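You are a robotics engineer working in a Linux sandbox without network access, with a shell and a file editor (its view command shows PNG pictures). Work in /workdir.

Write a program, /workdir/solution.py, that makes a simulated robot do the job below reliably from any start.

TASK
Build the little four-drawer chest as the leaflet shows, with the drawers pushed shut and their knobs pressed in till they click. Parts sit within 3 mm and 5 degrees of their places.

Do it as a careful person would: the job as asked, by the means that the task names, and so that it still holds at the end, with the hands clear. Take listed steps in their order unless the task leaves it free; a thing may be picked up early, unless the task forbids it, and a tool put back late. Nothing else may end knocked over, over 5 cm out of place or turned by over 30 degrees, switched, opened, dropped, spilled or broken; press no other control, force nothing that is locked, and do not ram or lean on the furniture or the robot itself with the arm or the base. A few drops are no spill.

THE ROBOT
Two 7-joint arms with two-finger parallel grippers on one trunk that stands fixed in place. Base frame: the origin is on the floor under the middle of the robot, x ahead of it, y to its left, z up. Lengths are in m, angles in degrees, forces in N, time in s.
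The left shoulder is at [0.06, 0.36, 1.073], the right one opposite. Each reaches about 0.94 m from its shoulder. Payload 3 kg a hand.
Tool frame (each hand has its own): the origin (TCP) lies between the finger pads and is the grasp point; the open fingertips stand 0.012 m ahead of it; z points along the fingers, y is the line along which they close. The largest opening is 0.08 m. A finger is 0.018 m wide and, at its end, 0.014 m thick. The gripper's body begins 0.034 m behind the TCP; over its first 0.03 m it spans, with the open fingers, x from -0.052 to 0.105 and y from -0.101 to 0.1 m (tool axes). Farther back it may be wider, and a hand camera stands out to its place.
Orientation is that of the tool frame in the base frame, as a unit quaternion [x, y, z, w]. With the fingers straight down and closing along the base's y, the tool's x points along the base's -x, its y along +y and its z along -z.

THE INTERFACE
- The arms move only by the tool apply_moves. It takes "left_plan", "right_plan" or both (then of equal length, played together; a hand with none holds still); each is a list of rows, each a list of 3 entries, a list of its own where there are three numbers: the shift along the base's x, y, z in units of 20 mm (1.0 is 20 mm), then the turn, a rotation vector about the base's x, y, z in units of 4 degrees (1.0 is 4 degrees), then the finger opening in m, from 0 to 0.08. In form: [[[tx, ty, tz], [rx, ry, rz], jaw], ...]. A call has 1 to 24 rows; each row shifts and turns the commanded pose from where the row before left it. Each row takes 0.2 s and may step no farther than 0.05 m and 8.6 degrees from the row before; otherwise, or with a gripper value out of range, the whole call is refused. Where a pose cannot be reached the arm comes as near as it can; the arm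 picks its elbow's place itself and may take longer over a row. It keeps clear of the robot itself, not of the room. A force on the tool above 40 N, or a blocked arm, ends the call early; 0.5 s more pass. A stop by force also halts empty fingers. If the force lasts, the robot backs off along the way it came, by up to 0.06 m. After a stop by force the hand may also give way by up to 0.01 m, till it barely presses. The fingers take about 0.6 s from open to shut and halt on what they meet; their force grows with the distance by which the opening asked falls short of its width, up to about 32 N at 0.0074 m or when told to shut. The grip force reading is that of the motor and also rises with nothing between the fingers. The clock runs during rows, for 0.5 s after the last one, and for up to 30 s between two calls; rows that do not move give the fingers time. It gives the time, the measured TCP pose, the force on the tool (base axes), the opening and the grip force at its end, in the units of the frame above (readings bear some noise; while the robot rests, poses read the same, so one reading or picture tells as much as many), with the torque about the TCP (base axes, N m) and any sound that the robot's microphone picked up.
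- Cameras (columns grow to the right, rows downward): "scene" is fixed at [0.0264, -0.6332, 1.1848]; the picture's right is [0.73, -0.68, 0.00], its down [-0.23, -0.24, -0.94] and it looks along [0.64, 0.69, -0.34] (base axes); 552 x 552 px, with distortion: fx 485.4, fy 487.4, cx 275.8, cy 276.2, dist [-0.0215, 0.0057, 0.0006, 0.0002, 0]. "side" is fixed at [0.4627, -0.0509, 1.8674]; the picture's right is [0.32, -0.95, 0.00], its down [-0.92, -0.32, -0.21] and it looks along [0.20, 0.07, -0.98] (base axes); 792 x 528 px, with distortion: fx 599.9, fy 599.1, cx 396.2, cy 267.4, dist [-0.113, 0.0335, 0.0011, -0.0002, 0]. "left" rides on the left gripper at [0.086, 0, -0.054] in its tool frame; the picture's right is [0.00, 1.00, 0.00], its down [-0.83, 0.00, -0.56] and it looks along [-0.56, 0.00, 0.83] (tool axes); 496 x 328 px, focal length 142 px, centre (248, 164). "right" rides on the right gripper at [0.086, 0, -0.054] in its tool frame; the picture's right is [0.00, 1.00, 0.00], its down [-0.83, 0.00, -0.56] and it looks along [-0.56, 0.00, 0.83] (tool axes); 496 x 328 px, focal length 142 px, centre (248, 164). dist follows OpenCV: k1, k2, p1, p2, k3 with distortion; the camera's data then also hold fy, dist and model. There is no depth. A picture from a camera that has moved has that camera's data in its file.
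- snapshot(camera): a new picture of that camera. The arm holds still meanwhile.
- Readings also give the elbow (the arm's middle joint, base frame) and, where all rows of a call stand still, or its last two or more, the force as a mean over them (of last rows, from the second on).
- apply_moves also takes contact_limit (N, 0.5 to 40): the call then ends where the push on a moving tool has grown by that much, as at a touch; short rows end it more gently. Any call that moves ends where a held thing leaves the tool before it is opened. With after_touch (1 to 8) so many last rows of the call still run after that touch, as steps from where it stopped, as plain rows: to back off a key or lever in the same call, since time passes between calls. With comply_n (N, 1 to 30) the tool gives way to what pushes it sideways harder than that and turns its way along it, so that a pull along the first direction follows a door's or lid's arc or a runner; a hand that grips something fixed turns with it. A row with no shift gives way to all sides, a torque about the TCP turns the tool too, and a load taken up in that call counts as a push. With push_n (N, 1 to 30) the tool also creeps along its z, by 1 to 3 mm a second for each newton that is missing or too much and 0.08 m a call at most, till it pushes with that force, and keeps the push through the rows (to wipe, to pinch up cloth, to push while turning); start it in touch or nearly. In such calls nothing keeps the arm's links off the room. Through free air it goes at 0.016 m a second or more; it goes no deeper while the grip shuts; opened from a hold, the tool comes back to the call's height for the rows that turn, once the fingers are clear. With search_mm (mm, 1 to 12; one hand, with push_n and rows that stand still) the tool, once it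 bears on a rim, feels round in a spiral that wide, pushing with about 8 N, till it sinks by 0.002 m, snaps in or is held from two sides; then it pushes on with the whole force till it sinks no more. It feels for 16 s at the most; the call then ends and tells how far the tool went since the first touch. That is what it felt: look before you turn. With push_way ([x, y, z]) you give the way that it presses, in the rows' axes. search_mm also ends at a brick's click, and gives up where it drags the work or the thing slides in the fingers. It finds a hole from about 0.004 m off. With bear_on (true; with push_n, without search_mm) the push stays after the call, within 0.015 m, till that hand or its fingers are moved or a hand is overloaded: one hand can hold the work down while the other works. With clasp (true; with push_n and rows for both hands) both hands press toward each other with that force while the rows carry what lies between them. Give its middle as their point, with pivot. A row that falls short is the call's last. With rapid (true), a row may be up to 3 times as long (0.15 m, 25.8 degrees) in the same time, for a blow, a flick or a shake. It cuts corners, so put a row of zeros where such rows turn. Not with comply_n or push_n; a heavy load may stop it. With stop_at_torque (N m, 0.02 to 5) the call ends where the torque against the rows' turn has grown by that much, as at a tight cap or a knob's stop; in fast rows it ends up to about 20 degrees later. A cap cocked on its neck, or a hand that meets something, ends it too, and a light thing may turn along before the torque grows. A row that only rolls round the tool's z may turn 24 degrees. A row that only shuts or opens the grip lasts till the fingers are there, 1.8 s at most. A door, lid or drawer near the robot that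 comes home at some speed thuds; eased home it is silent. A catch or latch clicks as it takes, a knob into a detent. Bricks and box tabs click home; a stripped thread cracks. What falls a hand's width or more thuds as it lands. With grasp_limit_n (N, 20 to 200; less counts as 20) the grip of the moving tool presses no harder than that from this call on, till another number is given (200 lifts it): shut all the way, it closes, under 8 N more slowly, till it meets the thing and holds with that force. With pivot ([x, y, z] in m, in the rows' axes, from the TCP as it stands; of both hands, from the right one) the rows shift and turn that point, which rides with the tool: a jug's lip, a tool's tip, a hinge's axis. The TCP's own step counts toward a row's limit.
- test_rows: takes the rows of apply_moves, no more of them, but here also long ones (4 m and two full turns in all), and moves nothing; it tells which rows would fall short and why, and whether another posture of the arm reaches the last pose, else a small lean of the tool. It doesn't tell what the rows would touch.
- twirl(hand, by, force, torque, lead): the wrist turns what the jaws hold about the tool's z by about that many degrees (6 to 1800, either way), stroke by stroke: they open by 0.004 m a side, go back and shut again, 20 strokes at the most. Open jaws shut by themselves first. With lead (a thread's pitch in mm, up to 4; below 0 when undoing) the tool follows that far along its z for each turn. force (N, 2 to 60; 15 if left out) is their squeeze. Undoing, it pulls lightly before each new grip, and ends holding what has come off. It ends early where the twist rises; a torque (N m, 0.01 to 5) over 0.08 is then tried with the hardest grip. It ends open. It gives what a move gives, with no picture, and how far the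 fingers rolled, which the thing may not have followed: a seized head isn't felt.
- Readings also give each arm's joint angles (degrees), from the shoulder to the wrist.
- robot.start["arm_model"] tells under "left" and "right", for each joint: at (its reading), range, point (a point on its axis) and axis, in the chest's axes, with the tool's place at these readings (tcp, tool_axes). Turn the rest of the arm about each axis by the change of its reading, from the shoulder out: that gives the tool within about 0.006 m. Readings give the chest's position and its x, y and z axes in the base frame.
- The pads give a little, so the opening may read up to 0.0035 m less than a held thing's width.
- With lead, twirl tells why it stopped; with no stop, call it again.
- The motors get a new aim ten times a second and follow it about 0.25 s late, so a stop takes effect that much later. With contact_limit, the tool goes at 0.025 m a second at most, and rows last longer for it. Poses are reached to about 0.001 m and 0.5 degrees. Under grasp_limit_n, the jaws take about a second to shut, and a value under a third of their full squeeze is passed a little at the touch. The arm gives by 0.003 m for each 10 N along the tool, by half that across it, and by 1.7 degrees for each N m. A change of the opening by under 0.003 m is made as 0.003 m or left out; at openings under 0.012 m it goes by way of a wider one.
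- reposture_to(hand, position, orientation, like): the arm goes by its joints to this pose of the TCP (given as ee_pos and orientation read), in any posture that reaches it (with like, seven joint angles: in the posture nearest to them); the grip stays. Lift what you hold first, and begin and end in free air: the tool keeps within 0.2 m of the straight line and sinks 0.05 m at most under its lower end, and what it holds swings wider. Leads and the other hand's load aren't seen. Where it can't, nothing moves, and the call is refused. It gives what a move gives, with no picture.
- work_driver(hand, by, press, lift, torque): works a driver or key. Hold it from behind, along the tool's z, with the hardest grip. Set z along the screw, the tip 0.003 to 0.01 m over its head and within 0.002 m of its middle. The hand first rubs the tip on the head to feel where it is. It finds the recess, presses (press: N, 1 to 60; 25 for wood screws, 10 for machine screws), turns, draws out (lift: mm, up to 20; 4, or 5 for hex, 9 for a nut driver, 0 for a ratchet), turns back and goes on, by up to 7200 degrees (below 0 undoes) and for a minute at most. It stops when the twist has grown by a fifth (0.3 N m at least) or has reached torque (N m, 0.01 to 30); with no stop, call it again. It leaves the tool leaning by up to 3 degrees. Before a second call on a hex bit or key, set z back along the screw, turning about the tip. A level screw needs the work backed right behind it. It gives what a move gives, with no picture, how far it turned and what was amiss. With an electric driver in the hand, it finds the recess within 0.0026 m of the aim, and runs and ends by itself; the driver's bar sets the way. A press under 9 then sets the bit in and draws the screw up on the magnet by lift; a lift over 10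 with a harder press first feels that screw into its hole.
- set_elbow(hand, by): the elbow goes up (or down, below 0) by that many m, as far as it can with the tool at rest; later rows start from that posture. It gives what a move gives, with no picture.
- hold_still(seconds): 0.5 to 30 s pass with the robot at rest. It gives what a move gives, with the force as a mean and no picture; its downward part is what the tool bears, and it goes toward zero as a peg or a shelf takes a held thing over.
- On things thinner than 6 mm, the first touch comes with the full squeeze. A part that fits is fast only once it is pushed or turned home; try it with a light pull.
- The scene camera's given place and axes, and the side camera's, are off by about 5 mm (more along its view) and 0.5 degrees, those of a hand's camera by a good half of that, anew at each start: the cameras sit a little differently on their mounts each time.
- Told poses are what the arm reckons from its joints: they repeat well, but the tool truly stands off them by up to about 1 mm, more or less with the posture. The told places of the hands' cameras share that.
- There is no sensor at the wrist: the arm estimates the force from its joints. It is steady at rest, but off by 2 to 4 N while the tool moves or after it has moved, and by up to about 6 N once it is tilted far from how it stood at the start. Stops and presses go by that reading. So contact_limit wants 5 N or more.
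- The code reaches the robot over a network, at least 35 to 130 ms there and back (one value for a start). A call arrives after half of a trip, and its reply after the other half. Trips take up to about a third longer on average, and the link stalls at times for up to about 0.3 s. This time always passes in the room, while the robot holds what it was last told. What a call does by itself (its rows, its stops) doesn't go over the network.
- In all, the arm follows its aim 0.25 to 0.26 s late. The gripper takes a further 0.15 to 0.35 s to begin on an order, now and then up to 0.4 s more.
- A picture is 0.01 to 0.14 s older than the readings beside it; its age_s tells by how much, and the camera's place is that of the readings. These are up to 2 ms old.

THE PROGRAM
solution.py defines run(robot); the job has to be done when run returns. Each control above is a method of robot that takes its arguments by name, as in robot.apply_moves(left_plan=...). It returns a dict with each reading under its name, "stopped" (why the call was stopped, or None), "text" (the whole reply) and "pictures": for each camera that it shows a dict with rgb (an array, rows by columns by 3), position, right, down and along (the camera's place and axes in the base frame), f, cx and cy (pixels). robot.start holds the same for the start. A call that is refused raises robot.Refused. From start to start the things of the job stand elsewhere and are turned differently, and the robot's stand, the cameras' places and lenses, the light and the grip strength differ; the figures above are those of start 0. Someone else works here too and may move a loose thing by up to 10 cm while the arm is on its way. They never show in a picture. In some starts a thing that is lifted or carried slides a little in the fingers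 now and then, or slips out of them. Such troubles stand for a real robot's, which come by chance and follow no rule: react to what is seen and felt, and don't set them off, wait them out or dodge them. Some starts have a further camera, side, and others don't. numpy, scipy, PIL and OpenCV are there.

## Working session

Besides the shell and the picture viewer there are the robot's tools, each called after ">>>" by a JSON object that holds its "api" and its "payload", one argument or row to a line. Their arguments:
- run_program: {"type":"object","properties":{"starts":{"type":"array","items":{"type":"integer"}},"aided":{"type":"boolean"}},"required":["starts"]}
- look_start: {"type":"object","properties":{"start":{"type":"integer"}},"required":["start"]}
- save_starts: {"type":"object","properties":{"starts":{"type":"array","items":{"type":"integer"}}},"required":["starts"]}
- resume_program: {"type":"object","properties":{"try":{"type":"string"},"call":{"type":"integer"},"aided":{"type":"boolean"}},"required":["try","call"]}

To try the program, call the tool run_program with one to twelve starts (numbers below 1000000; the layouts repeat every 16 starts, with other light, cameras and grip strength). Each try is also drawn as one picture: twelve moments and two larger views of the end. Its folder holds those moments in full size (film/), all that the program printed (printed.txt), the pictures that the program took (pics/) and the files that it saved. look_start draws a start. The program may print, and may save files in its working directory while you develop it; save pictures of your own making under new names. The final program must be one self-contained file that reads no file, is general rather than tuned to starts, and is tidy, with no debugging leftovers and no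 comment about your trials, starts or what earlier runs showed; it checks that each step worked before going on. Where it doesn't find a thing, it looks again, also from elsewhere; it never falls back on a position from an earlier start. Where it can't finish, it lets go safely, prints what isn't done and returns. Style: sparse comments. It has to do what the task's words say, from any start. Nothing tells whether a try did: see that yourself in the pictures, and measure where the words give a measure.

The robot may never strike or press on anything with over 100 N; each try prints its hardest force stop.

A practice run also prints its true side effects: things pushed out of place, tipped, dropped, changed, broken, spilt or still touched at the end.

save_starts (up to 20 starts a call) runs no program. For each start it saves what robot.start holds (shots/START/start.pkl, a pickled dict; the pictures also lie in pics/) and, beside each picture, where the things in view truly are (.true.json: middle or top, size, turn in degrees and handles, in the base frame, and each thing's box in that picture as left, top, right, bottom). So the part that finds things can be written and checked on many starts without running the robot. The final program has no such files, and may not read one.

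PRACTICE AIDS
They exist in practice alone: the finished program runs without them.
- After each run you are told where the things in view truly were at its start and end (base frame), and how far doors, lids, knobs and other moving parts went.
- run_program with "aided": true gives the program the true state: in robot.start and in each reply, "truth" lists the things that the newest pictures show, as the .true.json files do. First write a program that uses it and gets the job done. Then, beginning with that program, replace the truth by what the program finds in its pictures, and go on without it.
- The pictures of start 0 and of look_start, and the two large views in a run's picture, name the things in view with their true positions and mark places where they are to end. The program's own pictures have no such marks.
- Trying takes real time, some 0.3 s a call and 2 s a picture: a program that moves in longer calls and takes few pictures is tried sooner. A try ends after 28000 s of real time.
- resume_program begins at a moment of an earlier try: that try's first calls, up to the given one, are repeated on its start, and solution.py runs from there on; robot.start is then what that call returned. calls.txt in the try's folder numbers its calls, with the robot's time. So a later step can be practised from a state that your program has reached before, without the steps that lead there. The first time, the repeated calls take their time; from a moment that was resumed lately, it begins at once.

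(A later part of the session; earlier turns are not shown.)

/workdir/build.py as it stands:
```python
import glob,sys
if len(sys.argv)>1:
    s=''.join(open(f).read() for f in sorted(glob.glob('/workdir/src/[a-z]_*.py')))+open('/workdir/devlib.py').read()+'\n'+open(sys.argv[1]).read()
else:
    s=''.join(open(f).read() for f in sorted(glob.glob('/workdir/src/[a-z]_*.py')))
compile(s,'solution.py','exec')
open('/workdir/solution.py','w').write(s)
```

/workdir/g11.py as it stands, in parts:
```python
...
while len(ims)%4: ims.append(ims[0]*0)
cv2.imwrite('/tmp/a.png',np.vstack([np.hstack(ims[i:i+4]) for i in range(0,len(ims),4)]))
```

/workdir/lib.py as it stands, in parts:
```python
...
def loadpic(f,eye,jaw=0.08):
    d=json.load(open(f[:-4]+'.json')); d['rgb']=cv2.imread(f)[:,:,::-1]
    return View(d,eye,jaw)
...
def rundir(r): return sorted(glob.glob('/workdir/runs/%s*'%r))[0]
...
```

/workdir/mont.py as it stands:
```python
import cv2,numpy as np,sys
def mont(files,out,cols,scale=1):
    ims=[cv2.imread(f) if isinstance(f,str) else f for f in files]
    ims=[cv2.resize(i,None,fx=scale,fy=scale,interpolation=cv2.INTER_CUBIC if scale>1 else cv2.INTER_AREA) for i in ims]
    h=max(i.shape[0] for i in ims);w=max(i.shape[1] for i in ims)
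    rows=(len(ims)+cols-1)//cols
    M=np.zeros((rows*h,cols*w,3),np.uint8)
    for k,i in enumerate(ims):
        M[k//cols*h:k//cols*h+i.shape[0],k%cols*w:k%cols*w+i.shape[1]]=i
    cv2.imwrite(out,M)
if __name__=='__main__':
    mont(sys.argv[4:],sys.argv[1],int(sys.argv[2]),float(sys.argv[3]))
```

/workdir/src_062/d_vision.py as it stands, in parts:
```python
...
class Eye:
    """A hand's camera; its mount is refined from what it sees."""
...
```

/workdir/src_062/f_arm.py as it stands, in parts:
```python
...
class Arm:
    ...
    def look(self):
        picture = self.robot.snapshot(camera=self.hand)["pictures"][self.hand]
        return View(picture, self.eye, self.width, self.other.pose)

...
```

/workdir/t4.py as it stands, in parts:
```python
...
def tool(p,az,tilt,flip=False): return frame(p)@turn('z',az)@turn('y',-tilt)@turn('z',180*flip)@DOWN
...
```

>>> {"api": "run_program", "payload": {
  "starts": [80,81,82,83,84,85,86,87,88,89]
}}

```text
start 80: the program ran to its end; ended at 860 s after 632 calls; force stops 0; side effects: none; picture: runs/062_start80/film.png
truly, at the start (base frame, m): chest plinth middle [0.708, 0.043, 0.751], turned 106.0 degrees; left side panel middle [0.637, 0.421, 0.801], turned -92.0 degrees; right side panel middle [0.632, 0.297, 0.801], turned -92.0 degrees; middle panel middle [0.632, 0.359, 0.801], turned -92.0 degrees; back panel middle [0.641, 0.218, 0.797], turned -2.0 degrees; dowel middle [0.738, 0.23, 0.764], turned -51.0 degrees; dowel middle [0.643, 0.185, 0.764], turned 33.0 degrees; chest top middle [0.83, 0.371, 0.768], turned 32.0 degrees; small drawer middle [0.782, -0.121, 0.771], turned -90.0 degrees; small drawer middle [0.782, -0.194, 0.771], turned -90.0 degrees; small drawer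 middle [0.782, -0.267, 0.771], turned -90.0 degrees; small drawer middle [0.782, -0.34, 0.771], turned -90.0 degrees; drawer knob middle [0.656, -0.12, 0.758], turned -90.0 degrees; drawer knob middle [0.656, -0.193, 0.758], turned -90.0 degrees; drawer knob middle [0.656, -0.266, 0.758], turned -90.0 degrees; drawer knob middle [0.656, -0.339, 0.758], turned -90.0 degrees
truly, at the end (base frame, m): chest plinth middle [0.685, 0.077, 0.751], turned -90.0 degrees; left side panel middle [0.688, 0.142, 0.806], turned -90.0 degrees; right side panel middle [0.688, 0.013, 0.806], turned -90.0 degrees; middle panel middle [0.682, 0.078, 0.806], turned -90.0 degrees; back panel middle [0.732, 0.078, 0.81], turned -90.0 degrees; dowel middle [0.685, 0.144, 0.859], turned -169.0 degrees; dowel middle [0.685, 0.01, 0.859], turned 27.0 degrees; chest top middle [0.685, 0.077, 0.877], turned 90.0 degrees; small drawer middle [0.683, 0.111, 0.784], turned -90.0 degrees; small drawer middle [0.682, 0.043, 0.784], turned -90.0 degrees; small drawer middle [0.683, 0.111, 0.835], turned -90.0 degrees; small drawer middle [0.682, 0.044, 0.835], turned -91.0 degrees; drawer knob middle [0.63, 0.111, 0.784], turned -90.0 degrees; drawer knob middle [0.63, 0.043, 0.784], turned -90.0 degrees; drawer knob middle [0.63, 0.111, 0.835], turned -90.0 degrees; drawer knob middle [0.63, 0.044, 0.835], turned -91.0 degrees

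start 81: the program ran to its end; ended at 1220 s after 849 calls; force stops 0; side effects: cc left on the floor; picture: runs/062_start81/film.png
truly, at the start (base frame, m): chest plinth middle [0.624, -0.445, 0.751], turned 118.0 degrees; left side panel middle [0.82, -0.095, 0.801], turned -140.0 degrees; right side panel middle [0.725, -0.175, 0.801], turned -140.0 degrees; middle panel middle [0.77, -0.133, 0.801], turned -140.0 degrees; back panel middle [0.673, -0.234, 0.797], turned -50.0 degrees; dowel middle [0.468, -0.349, 0.755], turned 77.0 degrees; chest top middle [0.88, -0.256, 0.768], turned -140.0 degrees; small drawer middle [0.538, -0.567, 0.771], turned -135.0 degrees; small drawer middle [0.487, -0.619, 0.771], turned -135.0 degrees; small drawer middle [0.435, -0.67, 0.771], turned -135.0 degrees; small drawer middle [0.384, -0.722, 0.771], turned -135.0 degrees; drawer knob middle [0.45, -0.478, 0.758], turned -135.0 degrees; drawer knob middle [0.398, -0.529, 0.758], turned -135.0 degrees; drawer knob middle [0.347, -0.581, 0.758], turned -135.0 degrees; drawer knob middle [0.295, -0.633, 0.758], turned -135.0 degrees; drawer board middle [0.428, -0.611, 0.746], turned -135.0 degrees
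truly, at the end (base frame, m): chest plinth middle [0.561, -0.351, 0.751], turned -117.0 degrees; left side panel middle [0.343, -0.12, 0.009], turned -49.0 degrees; right side panel middle [0.722, -0.177, 0.801], turned -140.0 degrees; middle panel middle [0.768, -0.135, 0.801], turned -140.0 degrees; back panel middle [0.67, -0.236, 0.797], turned -51.0 degrees; dowel middle [0.4, -0.42, 0.755], turned 78.0 degrees; chest top middle [0.877, -0.258, 0.768], turned -140.0 degrees; small drawer middle [0.538, -0.567, 0.771], turned -135.0 degrees; small drawer middle [0.487, -0.619, 0.771], turned -135.0 degrees; small drawer middle [0.435, -0.67, 0.771], turned -135.0 degrees; small drawer middle [0.384, -0.722, 0.771], turned -135.0 degrees; drawer knob middle [0.45, -0.478, 0.758], turned -135.0 degrees; drawer knob middle [0.398, -0.529, 0.758], turned -135.0 degrees; drawer knob middle [0.347, -0.581, 0.758], turned -135.0 degrees; drawer knob middle [0.295, -0.633, 0.758], turned -135.0 degrees; drawer board middle [0.428, -0.611, 0.746], turned -135.0 degrees
trouble: the left side panel slipped out of the fingers
trouble: the fingers missed the left side panel
trouble: the left side panel was not found
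trouble: the left side panel was not found
trouble: the left side panel was not found
trouble: the left side panel has been moved
trouble: the fingers missed the left side panel
trouble: no way to fit the left side panel
trouble: the left side panel is not where it was
trouble: no way to fit the left side panel
Not finished: no way to fit the left side panel - not fitted: left side panel, right side panel, middle panel, back panel, dowel, dowel, top, drawer, drawer, drawer, drawer, knob, knob, knob, knob

start 82: the program ran to its end; ended at 909 s after 690 calls; force stops 0; side effects: none; picture: runs/062_start82/film.png
truly, at the start (base frame, m): chest plinth middle [0.829, 0.03, 0.751], turned 175.0 degrees; left side panel middle [0.638, 0.412, 0.801], turned -90.0 degrees; right side panel middle [0.638, 0.288, 0.801], turned -90.0 degrees; middle panel middle [0.635, 0.35, 0.801], turned -90.0 degrees; back panel middle [0.65, 0.21, 0.797], turned 0.0 degrees; dowel middle [0.656, 0.157, 0.755], turned 144.0 degrees; dowel middle [0.676, 0.13, 0.755], turned 128.0 degrees; chest top middle [0.815, 0.331, 0.768], turned 74.0 degrees; small drawer middle [0.782, -0.121, 0.771], turned -90.0 degrees; small drawer middle [0.782, -0.194, 0.771], turned -90.0 degrees; small drawer middle [0.782, -0.267, 0.771], turned -90.0 degrees; small drawer middle [0.782, -0.34, 0.771], turned -90.0 degrees; drawer knob middle [0.656, -0.12, 0.758], turned -90.0 degrees; drawer knob middle [0.656, -0.193, 0.758], turned -90.0 degrees; drawer knob middle [0.656, -0.266, 0.758], turned -90.0 degrees; drawer knob middle [0.656, -0.339, 0.758], turned -90.0 degrees
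truly, at the end (base frame, m): chest plinth middle [0.684, 0.061, 0.751], turned -92.0 degrees; left side panel middle [0.689, 0.125, 0.806], turned -92.0 degrees; right side panel middle [0.685, -0.003, 0.806], turned -92.0 degrees; middle panel middle [0.681, 0.061, 0.806], turned -92.0 degrees; back panel middle [0.731, 0.059, 0.81], turned -92.0 degrees; dowel middle [0.685, 0.128, 0.859], turned -58.0 degrees; chest top middle [0.683, 0.061, 0.877], turned -92.0 degrees; small drawer middle [0.681, 0.027, 0.835], turned -92.0 degrees; small drawer middle [0.683, 0.095, 0.784], turned -92.0 degrees; small drawer middle [0.681, 0.028, 0.784], turned -92.0 degrees; small drawer middle [0.683, 0.095, 0.835], turned -92.0 degrees; drawer knob middle [0.63, 0.096, 0.784], turned -92.0 degrees; drawer knob middle [0.628, 0.03, 0.784], turned -92.0 degrees; drawer knob middle [0.628, 0.029, 0.835], turned -92.0 degrees; drawer knob middle [0.63, 0.097, 0.835], turned -92.0 degrees; net curtain middle [0.451, 0.628, 1.41], its own corners [[0.343, 0.64, 0.91], [0.541, 0.635, 0.904], [0.563, 0.629, 1.905], [0.36, 0.628, 1.912]], 1% lying open

start 83: the program ran to its end; ended at 1120 s after 860 calls; force stops 0; side effects: none; picture: runs/062_start83/film.png
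truly, at the start (base frame, m): chest plinth middle [0.875, 0.051, 0.751], turned -179.0 degrees; left side panel middle [0.688, 0.412, 0.801], turned -90.0 degrees; right side panel middle [0.688, 0.288, 0.801], turned -90.0 degrees; middle panel middle [0.685, 0.35, 0.801], turned -90.0 degrees; back panel middle [0.7, 0.21, 0.797], turned 0.0 degrees; dowel middle [0.785, 0.235, 0.764], turned 38.0 degrees; dowel middle [0.724, 0.146, 0.755], turned 115.0 degrees; chest top middle [0.833, 0.362, 0.768], turned 88.0 degrees; small drawer middle [0.832, -0.121, 0.771], turned -90.0 degrees; small drawer middle [0.832, -0.194, 0.771], turned -90.0 degrees; small drawer middle [0.832, -0.267, 0.771], turned -90.0 degrees; small drawer middle [0.832, -0.34, 0.771], turned -90.0 degrees; drawer knob middle [0.706, -0.12, 0.758], turned -90.0 degrees; drawer knob middle [0.706, -0.193, 0.758], turned -90.0 degrees; drawer knob middle [0.706, -0.266, 0.758], turned -90.0 degrees; drawer knob middle [0.706, -0.339, 0.758], turned -90.0 degrees
truly, at the end (base frame, m): chest plinth middle [0.745, 0.068, 0.751], turned -86.0 degrees; left side panel middle [0.743, 0.132, 0.806], turned -86.0 degrees; right side panel middle [0.752, 0.004, 0.806], turned -86.0 degrees; middle panel middle [0.741, 0.068, 0.806], turned -86.0 degrees; back panel middle [0.791, 0.071, 0.81], turned -86.0 degrees; dowel middle [0.748, 0.0, 0.864], turned -53.0 degrees; dowel middle [0.739, 0.134, 0.859], turned 120.0 degrees; chest top middle [0.743, 0.067, 0.877], turned 94.0 degrees; small drawer middle [0.744, 0.034, 0.835], turned -86.0 degrees; small drawer middle [0.74, 0.101, 0.784], turned -86.0 degrees; small drawer middle [0.744, 0.035, 0.784], turned -86.0 degrees; small drawer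 middle [0.739, 0.101, 0.835], turned -86.0 degrees; drawer knob middle [0.687, 0.098, 0.784], turned -86.0 degrees; drawer knob middle [0.698, -0.194, 0.764], turned -79.0 degrees; drawer knob middle [0.706, -0.267, 0.758], turned -90.0 degrees; drawer knob middle [0.706, -0.34, 0.758], turned -90.0 degrees
trouble: the knob does not click in
trouble: the knob does not click in
trouble: the knob does not click in
trouble: the knob does not click in
Not finished: the knob does not click in - not fitted: knob, knob, knob

start 84: the program ran to its end; ended at 1318 s after 1091 calls; force stops 1, the hardest at 42 N; side effects: none; picture: runs/062_start84/film.png
truly, at the start (base frame, m): chest plinth middle [0.758, -0.007, 0.751], turned 84.0 degrees; left side panel middle [0.634, 0.356, 0.801], turned -89.0 degrees; right side panel middle [0.635, 0.232, 0.801], turned -89.0 degrees; middle panel middle [0.632, 0.294, 0.801], turned -89.0 degrees; back panel middle [0.648, 0.154, 0.797], turned 1.0 degrees; dowel middle [0.642, 0.033, 0.755], turned -110.0 degrees; dowel middle [0.752, 0.129, 0.764], turned -27.0 degrees; chest top middle [0.796, 0.301, 0.768], turned -89.0 degrees; small drawer middle [0.782, -0.171, 0.771], turned -90.0 degrees; small drawer middle [0.782, -0.244, 0.771], turned -90.0 degrees; small drawer middle [0.782, -0.317, 0.771], turned -90.0 degrees; small drawer middle [0.782, -0.39, 0.771], turned -90.0 degrees; drawer knob middle [0.656, -0.17, 0.758], turned -90.0 degrees; drawer knob middle [0.656, -0.243, 0.758], turned -90.0 degrees; drawer knob middle [0.656, -0.316, 0.758], turned -90.0 degrees; drawer knob middle [0.656, -0.389, 0.758], turned -90.0 degrees
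truly, at the end (base frame, m): chest plinth middle [0.678, 0.017, 0.751], turned -89.0 degrees; left side panel middle [0.68, 0.083, 0.806], turned -89.0 degrees; right side panel middle [0.683, -0.047, 0.813], turned -92.0 degrees; middle panel middle [0.675, 0.018, 0.806], turned -89.0 degrees; back panel middle [0.725, 0.018, 0.81], turned -89.0 degrees; dowel middle [0.68, -0.047, 0.867], turned -103.0 degrees; chest top middle [0.678, 0.022, 0.881], turned -88.0 degrees; small drawer middle [0.675, 0.051, 0.784], turned -89.0 degrees; small drawer middle [0.676, -0.016, 0.785], turned -89.0 degrees; small drawer middle [0.675, 0.053, 0.835], turned -89.0 degrees; small drawer middle [0.782, -0.389, 0.771], turned -90.0 degrees; drawer knob middle [0.656, -0.17, 0.758], turned -90.0 degrees; drawer knob middle [0.656, -0.243, 0.758], turned -90.0 degrees; drawer knob middle [0.656, -0.316, 0.758], turned -90.0 degrees; drawer knob middle [0.656, -0.389, 0.758], turned -90.0 degrees; net curtain middle [0.451, 0.578, 1.41], its own corners [[0.343, 0.59, 0.91], [0.541, 0.585, 0.904], [0.563, 0.579, 1.905], [0.36, 0.578, 1.912]], 1% lying open
The top stands 5 mm proud of its place.
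trouble: the plinth is not where it was
trouble: the plinth was not found
trouble: the plinth was not found
trouble: the plinth was not found
trouble: the plinth was not found
Not finished: the plinth was not found - not fitted: drawer, knob, knob, knob, knob

start 85: the program ran to its end; ended at 1542 s after 1165 calls; force stops 0; side effects: none; picture: runs/062_start85/film.png
truly, at the start (base frame, m): chest plinth middle [0.808, 0.084, 0.751], turned 84.0 degrees; left side panel middle [0.627, 0.455, 0.801], turned -92.0 degrees; right side panel middle [0.623, 0.331, 0.801], turned -92.0 degrees; middle panel middle [0.622, 0.393, 0.801], turned -92.0 degrees; back panel middle [0.632, 0.252, 0.797], turned -2.0 degrees; dowel middle [0.626, 0.1, 0.755], turned -5.0 degrees; dowel middle [0.638, 0.125, 0.755], turned -8.0 degrees; chest top middle [0.824, 0.4, 0.768], turned 60.0 degrees; small drawer middle [0.782, -0.071, 0.771], turned -90.0 degrees; small drawer middle [0.782, -0.144, 0.771], turned -90.0 degrees; small drawer middle [0.782, -0.217, 0.771], turned -90.0 degrees; small drawer middle [0.782, -0.29, 0.771], turned -90.0 degrees; drawer knob middle [0.656, -0.07, 0.758], turned -90.0 degrees; drawer knob middle [0.656, -0.143, 0.758], turned -90.0 degrees; drawer knob middle [0.656, -0.216, 0.758], turned -90.0 degrees; drawer knob middle [0.656, -0.289, 0.758], turned -90.0 degrees
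truly, at the end (base frame, m): chest plinth middle [0.676, 0.088, 0.751], turned -99.0 degrees; left side panel middle [0.688, 0.151, 0.806], turned -99.0 degrees; right side panel middle [0.667, 0.017, 0.809], turned -99.0 degrees; middle panel middle [0.672, 0.089, 0.806], turned -99.0 degrees; back panel middle [0.72, 0.066, 0.828], turned -85.0 degrees; dowel middle [0.593, -0.062, 0.755], turned -4.0 degrees; dowel middle [0.711, 0.298, 0.764], turned -10.0 degrees; chest top middle [0.824, 0.4, 0.768], turned 60.0 degrees; small drawer middle [0.782, -0.071, 0.771], turned -90.0 degrees; small drawer middle [0.782, -0.144, 0.771], turned -90.0 degrees; small drawer middle [0.782, -0.217, 0.771], turned -90.0 degrees; small drawer middle [0.782, -0.29, 0.771], turned -90.0 degrees; drawer knob middle [0.656, -0.07, 0.758], turned -90.0 degrees; drawer knob middle [0.656, -0.143, 0.758], turned -90.0 degrees; drawer knob middle [0.656, -0.216, 0.758], turned -90.0 degrees; drawer knob middle [0.656, -0.289, 0.758], turned -90.0 degrees
trouble: the right side panel slipped out of the fingers
trouble: the back panel is not in its seat
trouble: no way to fit the back panel
trouble: the back panel was not found
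trouble: no way to fit the back panel
trouble: the back panel was not found
trouble: the back panel was not found
trouble: no way to fit the back panel
trouble: no way to fit the back panel
Not finished: no way to fit the back panel - not fitted: back panel, dowel, dowel, top, drawer, drawer, drawer, drawer, knob, knob, knob, knob

start 86: the program ran to its end; ended at 862 s after 639 calls; force stops 0; side effects: none; picture: runs/062_start86/film.png
truly, at the start (base frame, m): chest plinth middle [0.777, 0.035, 0.751], turned -88.0 degrees; left side panel middle [0.638, 0.412, 0.801], turned -90.0 degrees; right side panel middle [0.638, 0.288, 0.801], turned -90.0 degrees; middle panel middle [0.635, 0.35, 0.801], turned -90.0 degrees; back panel middle [0.65, 0.21, 0.797], turned 0.0 degrees; dowel middle [0.822, 0.157, 0.755], turned 92.0 degrees; dowel middle [0.741, 0.236, 0.764], turned -79.0 degrees; chest top middle [0.824, 0.368, 0.768], turned -4.0 degrees; small drawer middle [0.777, -0.12, 0.771], turned -88.0 degrees; small drawer middle [0.779, -0.193, 0.771], turned -88.0 degrees; small drawer middle [0.781, -0.266, 0.771], turned -88.0 degrees; small drawer middle [0.783, -0.339, 0.771], turned -88.0 degrees; drawer knob middle [0.651, -0.123, 0.758], turned -88.0 degrees; drawer knob middle [0.653, -0.196, 0.758], turned -88.0 degrees; drawer knob middle [0.655, -0.269, 0.758], turned -88.0 degrees; drawer knob middle [0.657, -0.342, 0.758], turned -88.0 degrees
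truly, at the end (base frame, m): chest plinth middle [0.685, 0.065, 0.751], turned -91.0 degrees; left side panel middle [0.689, 0.129, 0.806], turned -91.0 degrees; right side panel middle [0.687, 0.0, 0.806], turned -91.0 degrees; middle panel middle [0.681, 0.064, 0.806], turned -91.0 degrees; back panel middle [0.732, 0.064, 0.81], turned -91.0 degrees; dowel middle [0.684, -0.003, 0.859], turned 6.0 degrees; dowel middle [0.686, 0.132, 0.859], turned -170.0 degrees; chest top middle [0.685, 0.065, 0.877], turned -91.0 degrees; small drawer middle [0.682, 0.031, 0.835], turned -91.0 degrees; small drawer middle [0.683, 0.098, 0.784], turned -91.0 degrees; small drawer middle [0.682, 0.03, 0.784], turned -91.0 degrees; small drawer middle [0.683, 0.099, 0.835], turned -91.0 degrees; drawer knob middle [0.63, 0.1, 0.784], turned -91.0 degrees; drawer knob middle [0.629, 0.031, 0.784], turned -91.0 degrees; drawer knob middle [0.629, 0.032, 0.835], turned -91.0 degrees; drawer knob middle [0.631, 0.1, 0.835], turned -91.0 degrees

start 87: the program ran to its end; ended at 652 s after 652 calls; force stops 0; side effects: none; picture: runs/062_start87/film.png
truly, at the start (base frame, m): chest plinth middle [0.825, 0.044, 0.751], turned -88.0 degrees; left side panel middle [0.68, 0.422, 0.801], turned -90.0 degrees; right side panel middle [0.68, 0.298, 0.801], turned -90.0 degrees; middle panel middle [0.677, 0.36, 0.801], turned -90.0 degrees; back panel middle [0.692, 0.22, 0.797], turned 0.0 degrees; dowel middle [0.774, 0.16, 0.755], turned 43.0 degrees; dowel middle [0.686, 0.199, 0.764], turned -132.0 degrees; chest top middle [0.872, 0.327, 0.768], turned 174.0 degrees; small drawer middle [0.832, -0.121, 0.771], turned -90.0 degrees; small drawer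 middle [0.832, -0.194, 0.771], turned -90.0 degrees; small drawer middle [0.832, -0.267, 0.771], turned -90.0 degrees; small drawer middle [0.832, -0.34, 0.771], turned -90.0 degrees; drawer knob middle [0.706, -0.12, 0.758], turned -90.0 degrees; drawer knob middle [0.706, -0.193, 0.758], turned -90.0 degrees; drawer knob middle [0.706, -0.266, 0.758], turned -90.0 degrees; drawer knob middle [0.706, -0.339, 0.758], turned -90.0 degrees
truly, at the end (base frame, m): chest plinth middle [0.825, 0.044, 0.751], turned -88.0 degrees; left side panel middle [0.68, 0.422, 0.801], turned -90.0 degrees; right side panel middle [0.68, 0.298, 0.801], turned -90.0 degrees; middle panel middle [0.677, 0.36, 0.801], turned -90.0 degrees; back panel middle [0.692, 0.22, 0.797], turned 0.0 degrees; dowel middle [0.649, -0.082, 0.744], turned -38.0 degrees; dowel middle [0.686, 0.199, 0.764], turned -132.0 degrees; chest top middle [0.872, 0.327, 0.768], turned 174.0 degrees; small drawer middle [0.832, -0.121, 0.771], turned -90.0 degrees; small drawer middle [0.832, -0.194, 0.771], turned -90.0 degrees; small drawer middle [0.832, -0.267, 0.771], turned -90.0 degrees; small drawer middle [0.832, -0.34, 0.771], turned -90.0 degrees; drawer knob middle [0.706, -0.12, 0.758], turned -90.0 degrees; drawer knob middle [0.706, -0.193, 0.758], turned -90.0 degrees; drawer knob middle [0.706, -0.266, 0.758], turned -90.0 degrees; drawer knob middle [0.706, -0.339, 0.758], turned -90.0 degrees
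trouble: the dowel slipped out of the fingers
trouble: the dowel was not found
trouble: the dowel was not found
trouble: the dowel was not found
trouble: the dowel was not found
Not finished: the dowel was not found - not fitted: left side panel, right side panel, middle panel, back panel, dowel, dowel, top, drawer, drawer, drawer, drawer, knob, knob, knob, knob

start 88: the program ran to its end; ended at 843 s after 626 calls; force stops 0; side effects: none; picture: runs/062_start88/film.png
truly, at the start (base frame, m): chest plinth middle [0.821, 0.041, 0.751], turned -98.0 degrees; left side panel middle [0.666, 0.411, 0.801], turned -87.0 degrees; right side panel middle [0.673, 0.287, 0.801], turned -87.0 degrees; middle panel middle [0.666, 0.349, 0.801], turned -87.0 degrees; back panel middle [0.689, 0.21, 0.797], turned 3.0 degrees; dowel middle [0.771, 0.176, 0.764], turned -115.0 degrees; dowel middle [0.691, 0.069, 0.755], turned -103.0 degrees; chest top middle [0.843, 0.35, 0.768], turned -11.0 degrees; small drawer middle [0.818, -0.12, 0.771], turned -89.0 degrees; small drawer middle [0.819, -0.193, 0.771], turned -89.0 degrees; small drawer middle [0.82, -0.266, 0.771], turned -89.0 degrees; small drawer middle [0.821, -0.339, 0.771], turned -89.0 degrees; drawer knob middle [0.692, -0.121, 0.758], turned -89.0 degrees; drawer knob middle [0.693, -0.194, 0.758], turned -89.0 degrees; drawer knob middle [0.694, -0.267, 0.758], turned -89.0 degrees; drawer knob middle [0.695, -0.34, 0.758], turned -89.0 degrees
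truly, at the end (base frame, m): chest plinth middle [0.731, 0.074, 0.751], turned -91.0 degrees; left side panel middle [0.736, 0.138, 0.806], turned -91.0 degrees; right side panel middle [0.733, 0.009, 0.806], turned -91.0 degrees; middle panel middle [0.728, 0.073, 0.806], turned -91.0 degrees; back panel middle [0.779, 0.073, 0.81], turned -91.0 degrees; dowel middle [0.729, 0.007, 0.859], turned 56.0 degrees; dowel middle [0.732, 0.141, 0.859], turned -102.0 degrees; chest top middle [0.73, 0.074, 0.877], turned -91.0 degrees; small drawer middle [0.73, 0.107, 0.784], turned -91.0 degrees; small drawer middle [0.727, 0.04, 0.784], turned -91.0 degrees; small drawer middle [0.729, 0.107, 0.835], turned -91.0 degrees; small drawer middle [0.727, 0.04, 0.835], turned -91.0 degrees; drawer knob middle [0.677, 0.108, 0.784], turned -91.0 degrees; drawer knob middle [0.675, 0.041, 0.784], turned -91.0 degrees; drawer knob middle [0.676, 0.108, 0.835], turned -91.0 degrees; drawer knob middle [0.675, 0.041, 0.835], turned -91.0 degrees
trouble: the plinth is not where it was

start 89: the program ran to its end; ended at 924 s after 697 calls; force stops 0; side effects: none; picture: runs/062_start89/film.png
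truly, at the start (base frame, m): chest plinth middle [0.828, 0.005, 0.751], turned 176.0 degrees; left side panel middle [0.695, 0.41, 0.801], turned -91.0 degrees; right side panel middle [0.693, 0.286, 0.801], turned -91.0 degrees; middle panel middle [0.691, 0.348, 0.801], turned -91.0 degrees; back panel middle [0.704, 0.208, 0.797], turned -1.0 degrees; dowel middle [0.79, 0.194, 0.764], turned 100.0 degrees; dowel middle [0.697, 0.024, 0.755], turned 153.0 degrees; chest top middle [0.864, 0.335, 0.768], turned -64.0 degrees; small drawer middle [0.832, -0.121, 0.771], turned -90.0 degrees; small drawer middle [0.832, -0.194, 0.771], turned -90.0 degrees; small drawer middle [0.832, -0.267, 0.771], turned -90.0 degrees; small drawer middle [0.832, -0.34, 0.771], turned -90.0 degrees; drawer knob middle [0.706, -0.12, 0.758], turned -90.0 degrees; drawer knob middle [0.706, -0.193, 0.758], turned -90.0 degrees; drawer knob middle [0.706, -0.266, 0.758], turned -90.0 degrees; drawer knob middle [0.706, -0.339, 0.758], turned -90.0 degrees
truly, at the end (base frame, m): chest plinth middle [0.732, 0.061, 0.751], turned -91.0 degrees; left side panel middle [0.736, 0.125, 0.806], turned -91.0 degrees; right side panel middle [0.733, -0.003, 0.806], turned -91.0 degrees; middle panel middle [0.729, 0.061, 0.806], turned -91.0 degrees; back panel middle [0.779, 0.06, 0.81], turned -91.0 degrees; dowel middle [0.73, -0.006, 0.859], turned 78.0 degrees; dowel middle [0.733, 0.128, 0.859], turned 146.0 degrees; chest top middle [0.731, 0.061, 0.877], turned 89.0 degrees; small drawer middle [0.729, 0.027, 0.835], turned -91.0 degrees; small drawer middle [0.73, 0.095, 0.784], turned -91.0 degrees; small drawer middle [0.729, 0.027, 0.784], turned -91.0 degrees; small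 drawer middle [0.73, 0.095, 0.835], turned -91.0 degrees; drawer knob middle [0.678, 0.096, 0.784], turned -91.0 degrees; drawer knob middle [0.676, 0.029, 0.784], turned -91.0 degrees; drawer knob middle [0.676, 0.029, 0.835], turned -91.0 degrees; drawer knob middle [0.678, 0.096, 0.835], turned -91.0 degrees
trouble: the fingers met something on their way to the drawer
```

```bash
cd /workdir; sed -n 150,156p runs/062_start84/calls.txt | cut -c1-400; ls runs/062_start84/pics | head -8; ls runs/062_start84/pics | wc -l; cat devlib.py; cat runs/062_start84/pics/$(ls runs/062_start84/pics | grep json | sed -n 30p) | cut -c1-600
```

```text
150 197.5 s apply_moves
151 198.7 s apply_moves
152 199.7 s apply_moves
153 201.2 s apply_moves
154 201.7 s test_rows
155 207.1 s apply_moves
156 208.2 s apply_moves
000_left.json
000_left.png
000_right.json
000_right.png
000_scene.json
000_scene.png
000_side.json
000_side.png
370

import pickle
np.set_printoptions(suppress=True,linewidth=200)
def show(T):
    return '%s r%s'%(np.round(T[:3,3]*1000,1),np.round(Rotation.from_matrix(T[:3,:3]).as_euler('xyz',degrees=True),1))
def truth_things(truth):
    out=[]
    for t in [t for t in truth if 'foot_top_z' in t]:
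        x,y,z=t['centre']; T=flat(x,y,t['foot_top_z'][0],t['yaw']); n=t['name']
        m={'chest plinth':(PLINTH,mm(0,0,0)),'left side panel':(LEFT_SIDE,mm(-3,0,0)),'right side panel':(RIGHT_SIDE,mm(3,0,0)),'middle panel':(MIDDLE,mm(0,0,0)),'back panel':(BACK,mm(0,0,0)),'dowel':(DOWEL,mm(0,0,0)),'chest top':(TOP,mm(0,0,0)),'small drawer':(DRAWER,mm(0,0,0)),'drawer knob':(KNOB,mm(0,0,10))}
        if n in m: out.append(Thing(n,m[n][0],T@m[n][1]))
    return out
def tr(arm,name):
    return [(t['centre'],t['yaw'],t['tilt']) for t in arm.state['truth'] if t['name']==name]
def say(arm,tag,r=None):
    extra='' if r is None else ' | '.join(l for l in r['text'].split('\n') if not l.startswith(('left_','right_','chest','time_s','left joints','right joints')))
    print(tag,show(arm.pose),'F',arm.force,'M',arm.reading('torque'),'w',arm.width,extra)
_call=Arm.call
def _traced(self,control,**a):
    r=_call(self,control,**a)
    extra=' | '.join(l for l in r['text'].split('\n') if not l.startswith(('left_','right_','chest','time_s','left joints','right joints','stops so far')))
    opts={k:v for k,v in a.items() if not k.endswith('_plan') and k not in('like','orientation','position')}
    n=len(a.get(self.hand+'_plan',[]))
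    with open('trace.txt','a') as f: f.write('%.1f %s %s n%d %s %s F%s w%.4f %s @e%s q%s\n'%(r['time_s'],self.hand[0],control[:5],n,opts or '',show(self.pose),self.force,self.width,extra[:200],np.round(self.reading('elbow')*100).astype(int).tolist(),np.round(np.degrees(self.joints)).astype(int).tolist()))
    return r
Arm.call=_traced
_LOG=[]
_View=View.__init__
def _logged(self,picture,eye,jaw,other_tool=None):
    _View(self,picture,eye,jaw,other_tool)
    d={k:(np.asarray(v,np.uint8) if k=='rgb' else v) for k,v in picture.items()}
    with open('views.pkl','ab') as f: pickle.dump((eye.hand,d,jaw,other_tool,eye.pose),f)
View.__init__=_logged
{"position": [0.5067, -0.1604, 0.8339], "right": [0.0004, 1.0, -0.0014], "down": [0.8291, 0.0004, 0.5592], "along": [0.5592, -0.0014, -0.8291], "f": 142.0, "cx": 248.0, "cy": 164.0, "age_s": 0.022}
```

```bash
cd /workdir && ls runs/062_start84/pics | grep png | sed 's/.png//' | tr '\n' ' ' | cut -c1-900; echo; cat > pv.py <<'EOF'
"""pv.py RUN n n n : pictures of a plain run (by number), cropped; pv.py RUN list: tool places"""
from lib import *
import sys
d=rundir(sys.argv[1]); fs=sorted(f for f in glob.glob(d+'/pics/*.png') if 'left' in f[-9:] or 'right' in f[-9:])
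times={int(l.split()[0]):l.split()[1] for l in open(d+'/calls.txt') if l.split() and l.split()[0].isdigit()}
shots=[int(l.split()[0]) for l in open(d+'/calls.txt') if 'snapshot' in l]
num=lambda f:int(f.split('/')[-1].split('_')[0])
if sys.argv[2]=='list':
    for k,f in enumerate(fs[2:]):
        if int(sys.argv[3])<=k+2<=int(sys.argv[4]):
            v=loadpic(f,Eye('left')); print('v%d c%d t%s %s %s'%(k+2,shots[k],times[shots[k]],f.split('_')[-1][0],np.round(v.tool[:3,3]*1e3).astype(int)),end=' | ')
else:
    ims=[]
    for n in map(int,sys.argv[2:]):
        im=cv2.imread(fs[n]).astype(np.float32); im=im*(100/max(im[:268].mean(),20))**0.5
        im=np.clip(255*(im[20:280,80:416]/255.)**0.75,0,255).astype(np.uint8)[::-1,::-1]; im=cv2.resize(im,None,fx=1.5,fy=1.5,interpolation=cv2.INTER_CUBIC); cv2.putText(im,str(n),(5,20),0,0.7,(0,255,255)); ims.append(im)
    while len(ims)%3: ims.append(ims[0]*0)
    cv2.imwrite('/tmp/a.png',np.vstack([np.hstack(ims[i:i+3]) for i in range(0,len(ims),3)]))
EOF
python3 pv.py 062_start84 list 20 70
```

```text
000_left 000_right 000_scene 000_side 008_right 016_left 024_left 029_left 035_left 040_left 046_left 054_right 059_right 065_right 070_right 076_right 081_right 087_right 090_right 093_right 1004_right 1011_left 1017_left 1022_left 1027_left 1032_left 1038_left 1043_left 1048_left 104_right 1056_right 1061_right 1066_right 1071_right 1076_right 1081_right 1089_left 1094_left 1099_left 1104_left 1109_left 1114_left 1119_left 111_right 1127_right 1133_right 1138_right 1143_right 117_right 119_right 130_right 139_left 141_left 151_left 153_left 162_left 167_left 169_left 179_left 181_left 190_left 195_left 197_left 206_left 208_left 217_left 224_left 227_left 229_left 236_left 239_left 247_left 253_left 255_left 258_left 270_left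 272_left 291_left 296_left 298_left 301_left 311_left 313_left 340_left 345_left 347_left 355_left 357_left 362_left 364_left 366_left 376_left 378_left 380_left 

v20 c103 t126.0 l [678  19 948] | v21 c105 t128.1 l [678  19 949] | v22 c114 t153.3 l [684 271 949] | v23 c122 t164.2 l [715 201 949] | v24 c124 t165.0 l [715 299 950] | v25 c132 t178.1 l [764 251 948] | v26 c134 t179.9 l [675  31 949] | v27 c142 t190.8 r [ 592 -161  780] | v28 c147 t193.7 r [745   0 928] | v29 c149 t195.3 r [746 -21 928] | v30 c157 t208.3 r [ 716 -200  909] | v31 c159 t210.4 r [ 745 -190  908] | v32 c167 t220.9 r [ 775 -300  908] | v33 c172 t224.7 r [ 746 -339  908] | v34 c174 t225.5 l [655 330 909] | v35 c182 t238.9 l [684 261 909] | v36 c184 t240.3 l [684 361 909] | v37 c192 t251.7 l [734 311 909] | v38 c199 t258.0 l [644  90 959] | v39 c201 t261.2 l [715  60 939] | v40 c203 t262.9 l [715  40 939] | v41 c210 t273.8 r [ 591 -161  801] | v42 c212 t275.9 r [ 686 -140  919] | v43 c220 t287.5 r [ 716 -130  869] | v44 c225 t293.0 r [ 745 -240  869] | v45 c227 t293.9 r [ 716 -280  869] | v46 c230 t297.2 r [749 -72 832] | v47 c241 t315.3 r [749 -72 791] | v48 c243 t317.6 r [683  78 815] | v49 c260 t359.1 l [634 361 894] | v50 c265 t364.3 l [634 361 874] | v51 c267 t365.9 l [675  79 869] | v52 c270 t368.4 l [676  81 862] | v53 c279 t381.6 l [673  82 881] | v54 c281 t383.1 l [636 231 894] | v55 c305 t471.8 l [636 231 874] | v56 c310 t477.6 l [677 -52 869] | v57 c312 t479.4 l [678 -51 861] | v58 c319 t490.4 l [676 -49 880] | v59 c321 t492.2 l [632 296 893] | v60 c326 t497.4 l [632 296 874] | v61 c328 t499.1 l [668  18 869] | v62 c330 t500.2 l [668  18 862] | v63 c339 t508.8 l [666  20 880] | v64 c341 t510.4 l [615 157 885] | v65 c343 t511.5 l [615 156 885] | v66 c395 t591.4 l [615 157 865] | v67 c401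 t596.9 l [716  56 962] | v68 c411 t611.3 l [716  56 954] | v69 c413 t613.1 l [715  56 884] | v70 c420 t627.0 l [ 591 -160  811] | 
```

```bash
cd /workdir && python3 - <<'EOF'
s=open('pv.py').read()
s=s.replace("fs=sorted(f for f in glob.glob(d+'/pics/*.png') if 'left' in f[-9:] or 'right' in f[-9:])","fs=sorted((f for f in glob.glob(d+'/pics/*.png') if 'left' in f[-9:] or 'right' in f[-9:]),key=lambda f:int(f.split('/')[-1].split('_')[0]))")
open('pv.py','w').write(s)
EOF
python3 pv.py 062_start84 list 24 62; python3 pv.py 062_start84 29 30 31 36 39 40 42 45 47
```

```text
v24 c124 t165.0 l [634 361 874] | v25 c132 t178.1 l [675  79 869] | v26 c134 t179.9 l [676  81 862] | v27 c142 t190.8 l [673  82 881] | v28 c147 t193.7 l [636 231 894] | v29 c149 t195.3 l [636 231 874] | v30 c157 t208.3 l [677 -52 869] | v31 c159 t210.4 l [678 -51 861] | v32 c167 t220.9 l [676 -49 880] | v33 c172 t224.7 l [632 296 893] | v34 c174 t225.5 l [632 296 874] | v35 c182 t238.9 l [668  18 869] | v36 c184 t240.3 l [668  18 862] | v37 c192 t251.7 l [666  20 880] | v38 c199 t258.0 l [615 157 885] | v39 c201 t261.2 l [615 156 885] | v40 c203 t262.9 l [615 157 865] | v41 c210 t273.8 l [716  56 962] | v42 c212 t275.9 l [716  56 954] | v43 c220 t287.5 l [715  56 884] | v44 c225 t293.0 l [ 591 -160  811] | v45 c227 t293.9 l [ 593 -159  791] | v46 c230 t297.2 l [ 592 -160  791] | v47 c241 t315.3 l [667  88 897] | v48 c243 t317.6 l [668  88 888] | v49 c260 t359.1 l [670  85 934] | v50 c265 t364.3 l [762 146 819] | v51 c267 t365.9 l [758 140 799] | v52 c270 t368.4 l [759 140 800] | v53 c279 t381.6 l [672 -45 896] | v54 c281 t383.1 l [672 -45 888] | v55 c305 t471.8 l [672 -45 917] | v56 c310 t477.6 l [798 303 828] | v57 c312 t479.4 l [799 304 807] | v58 c319 t490.4 l [673  19 925] | v59 c321 t492.2 l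 [673  20 916] | v60 c326 t497.4 l [674  19 900] | v61 c328 t499.1 l [674  20 917] | v62 c330 t500.2 l [673  20 916] | 
```

View /tmp/a.png

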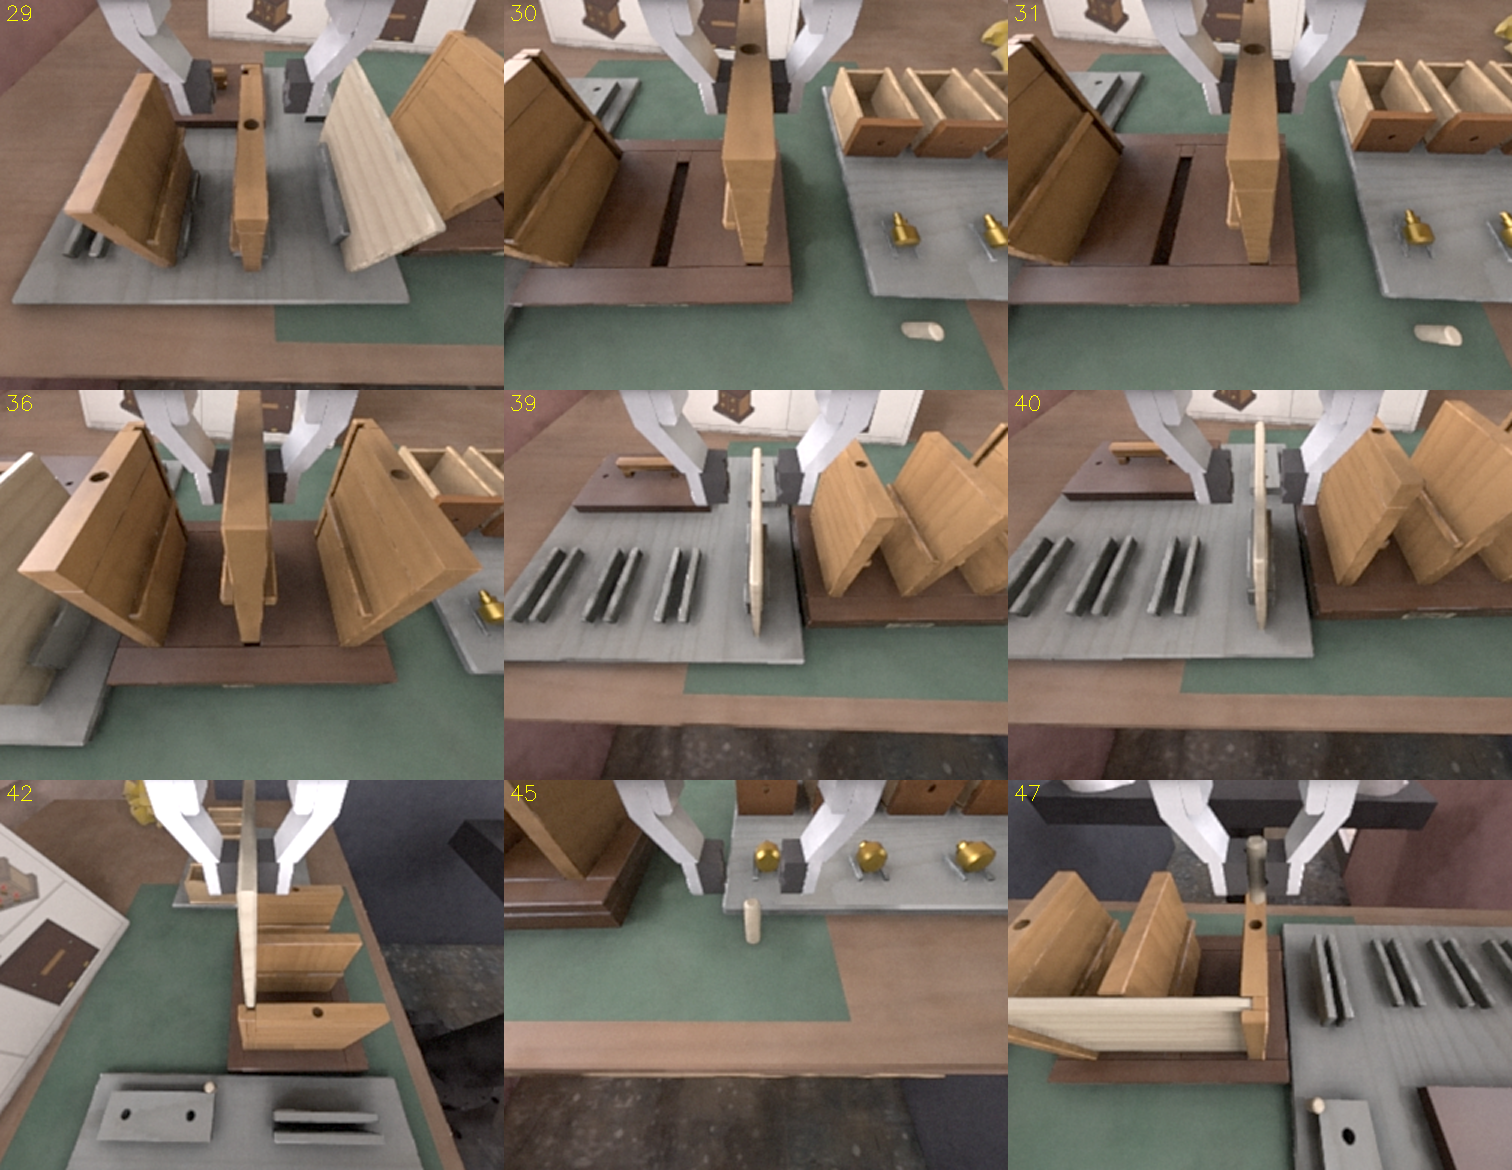

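```bash
cd /workdir && sed -n 279,308p runs/062_start84/calls.txt | awk '{printf "%s:%s:%s ",$1,$2,substr($4,1,5)}'; python3 pv.py 062_start84 52 53 54 55 58 60
```

```text
279:381.6:snaps 280:383.0:apply 281:383.1:snaps 282:384.6:apply 283:385.8:apply 284:387.0:apply 285:403.7:apply 286:405.3:apply 287:406.1:apply 288:407.7:apply 289:408.8:apply 290:408.9:test_ 291:410.9:apply 292:411.6:apply 293:413.7:apply 294:415.2:apply 295:417.4:apply 296:424.0:hold_ 297:430.5:hold_ 298:437.1:hold_ 299:443.7:hold_ 300:450.2:hold_ 301:456.8:hold_ 302:463.4:hold_ 303:469.9:hold_ 304:471.7:apply 305:471.8:snaps 306:472.8:test_ 307:472.8:test_ 308:472.9:test_ 
```

View /tmp/a.png

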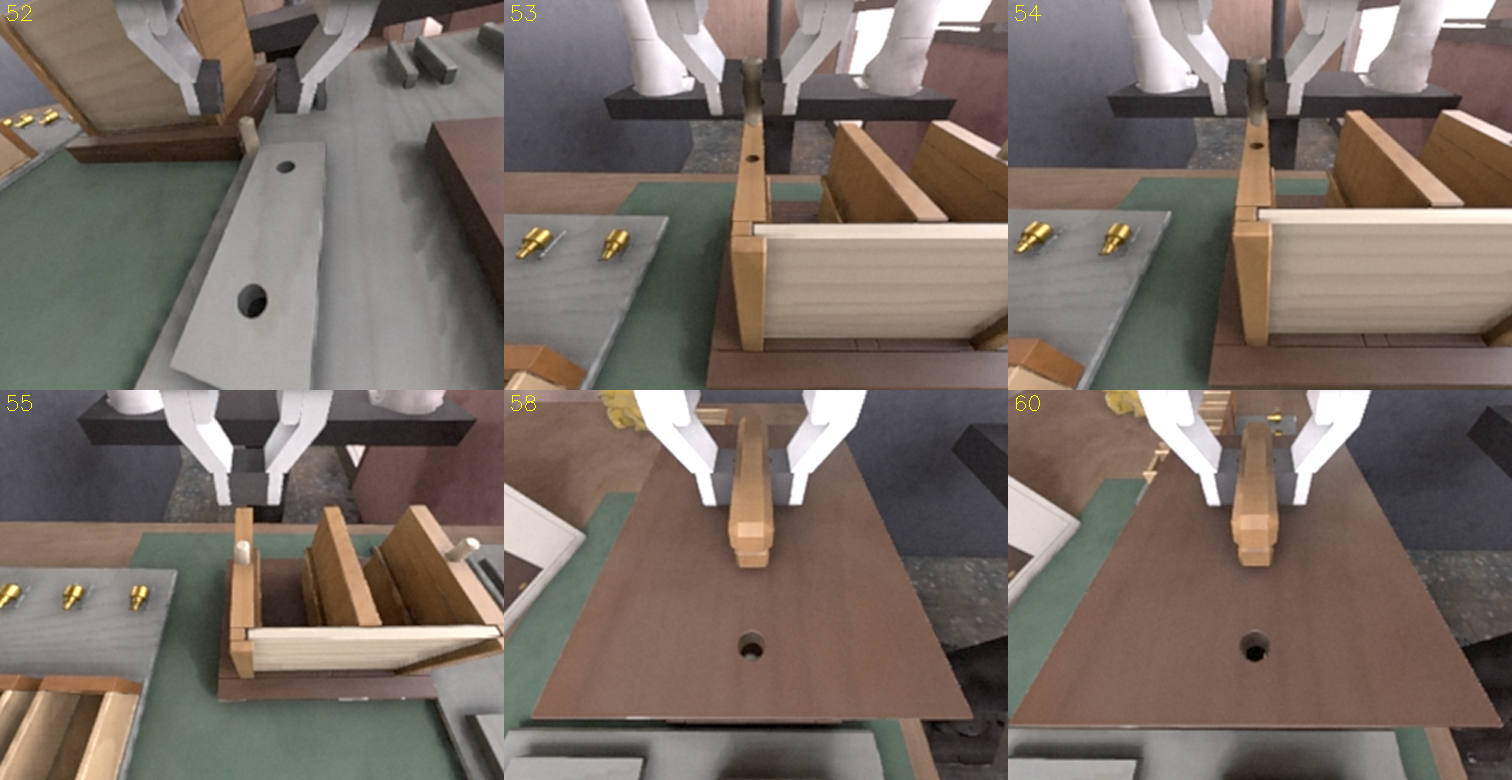

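```bash
cd /workdir && python3 build.py x0.py
```

```text
(no output)
```

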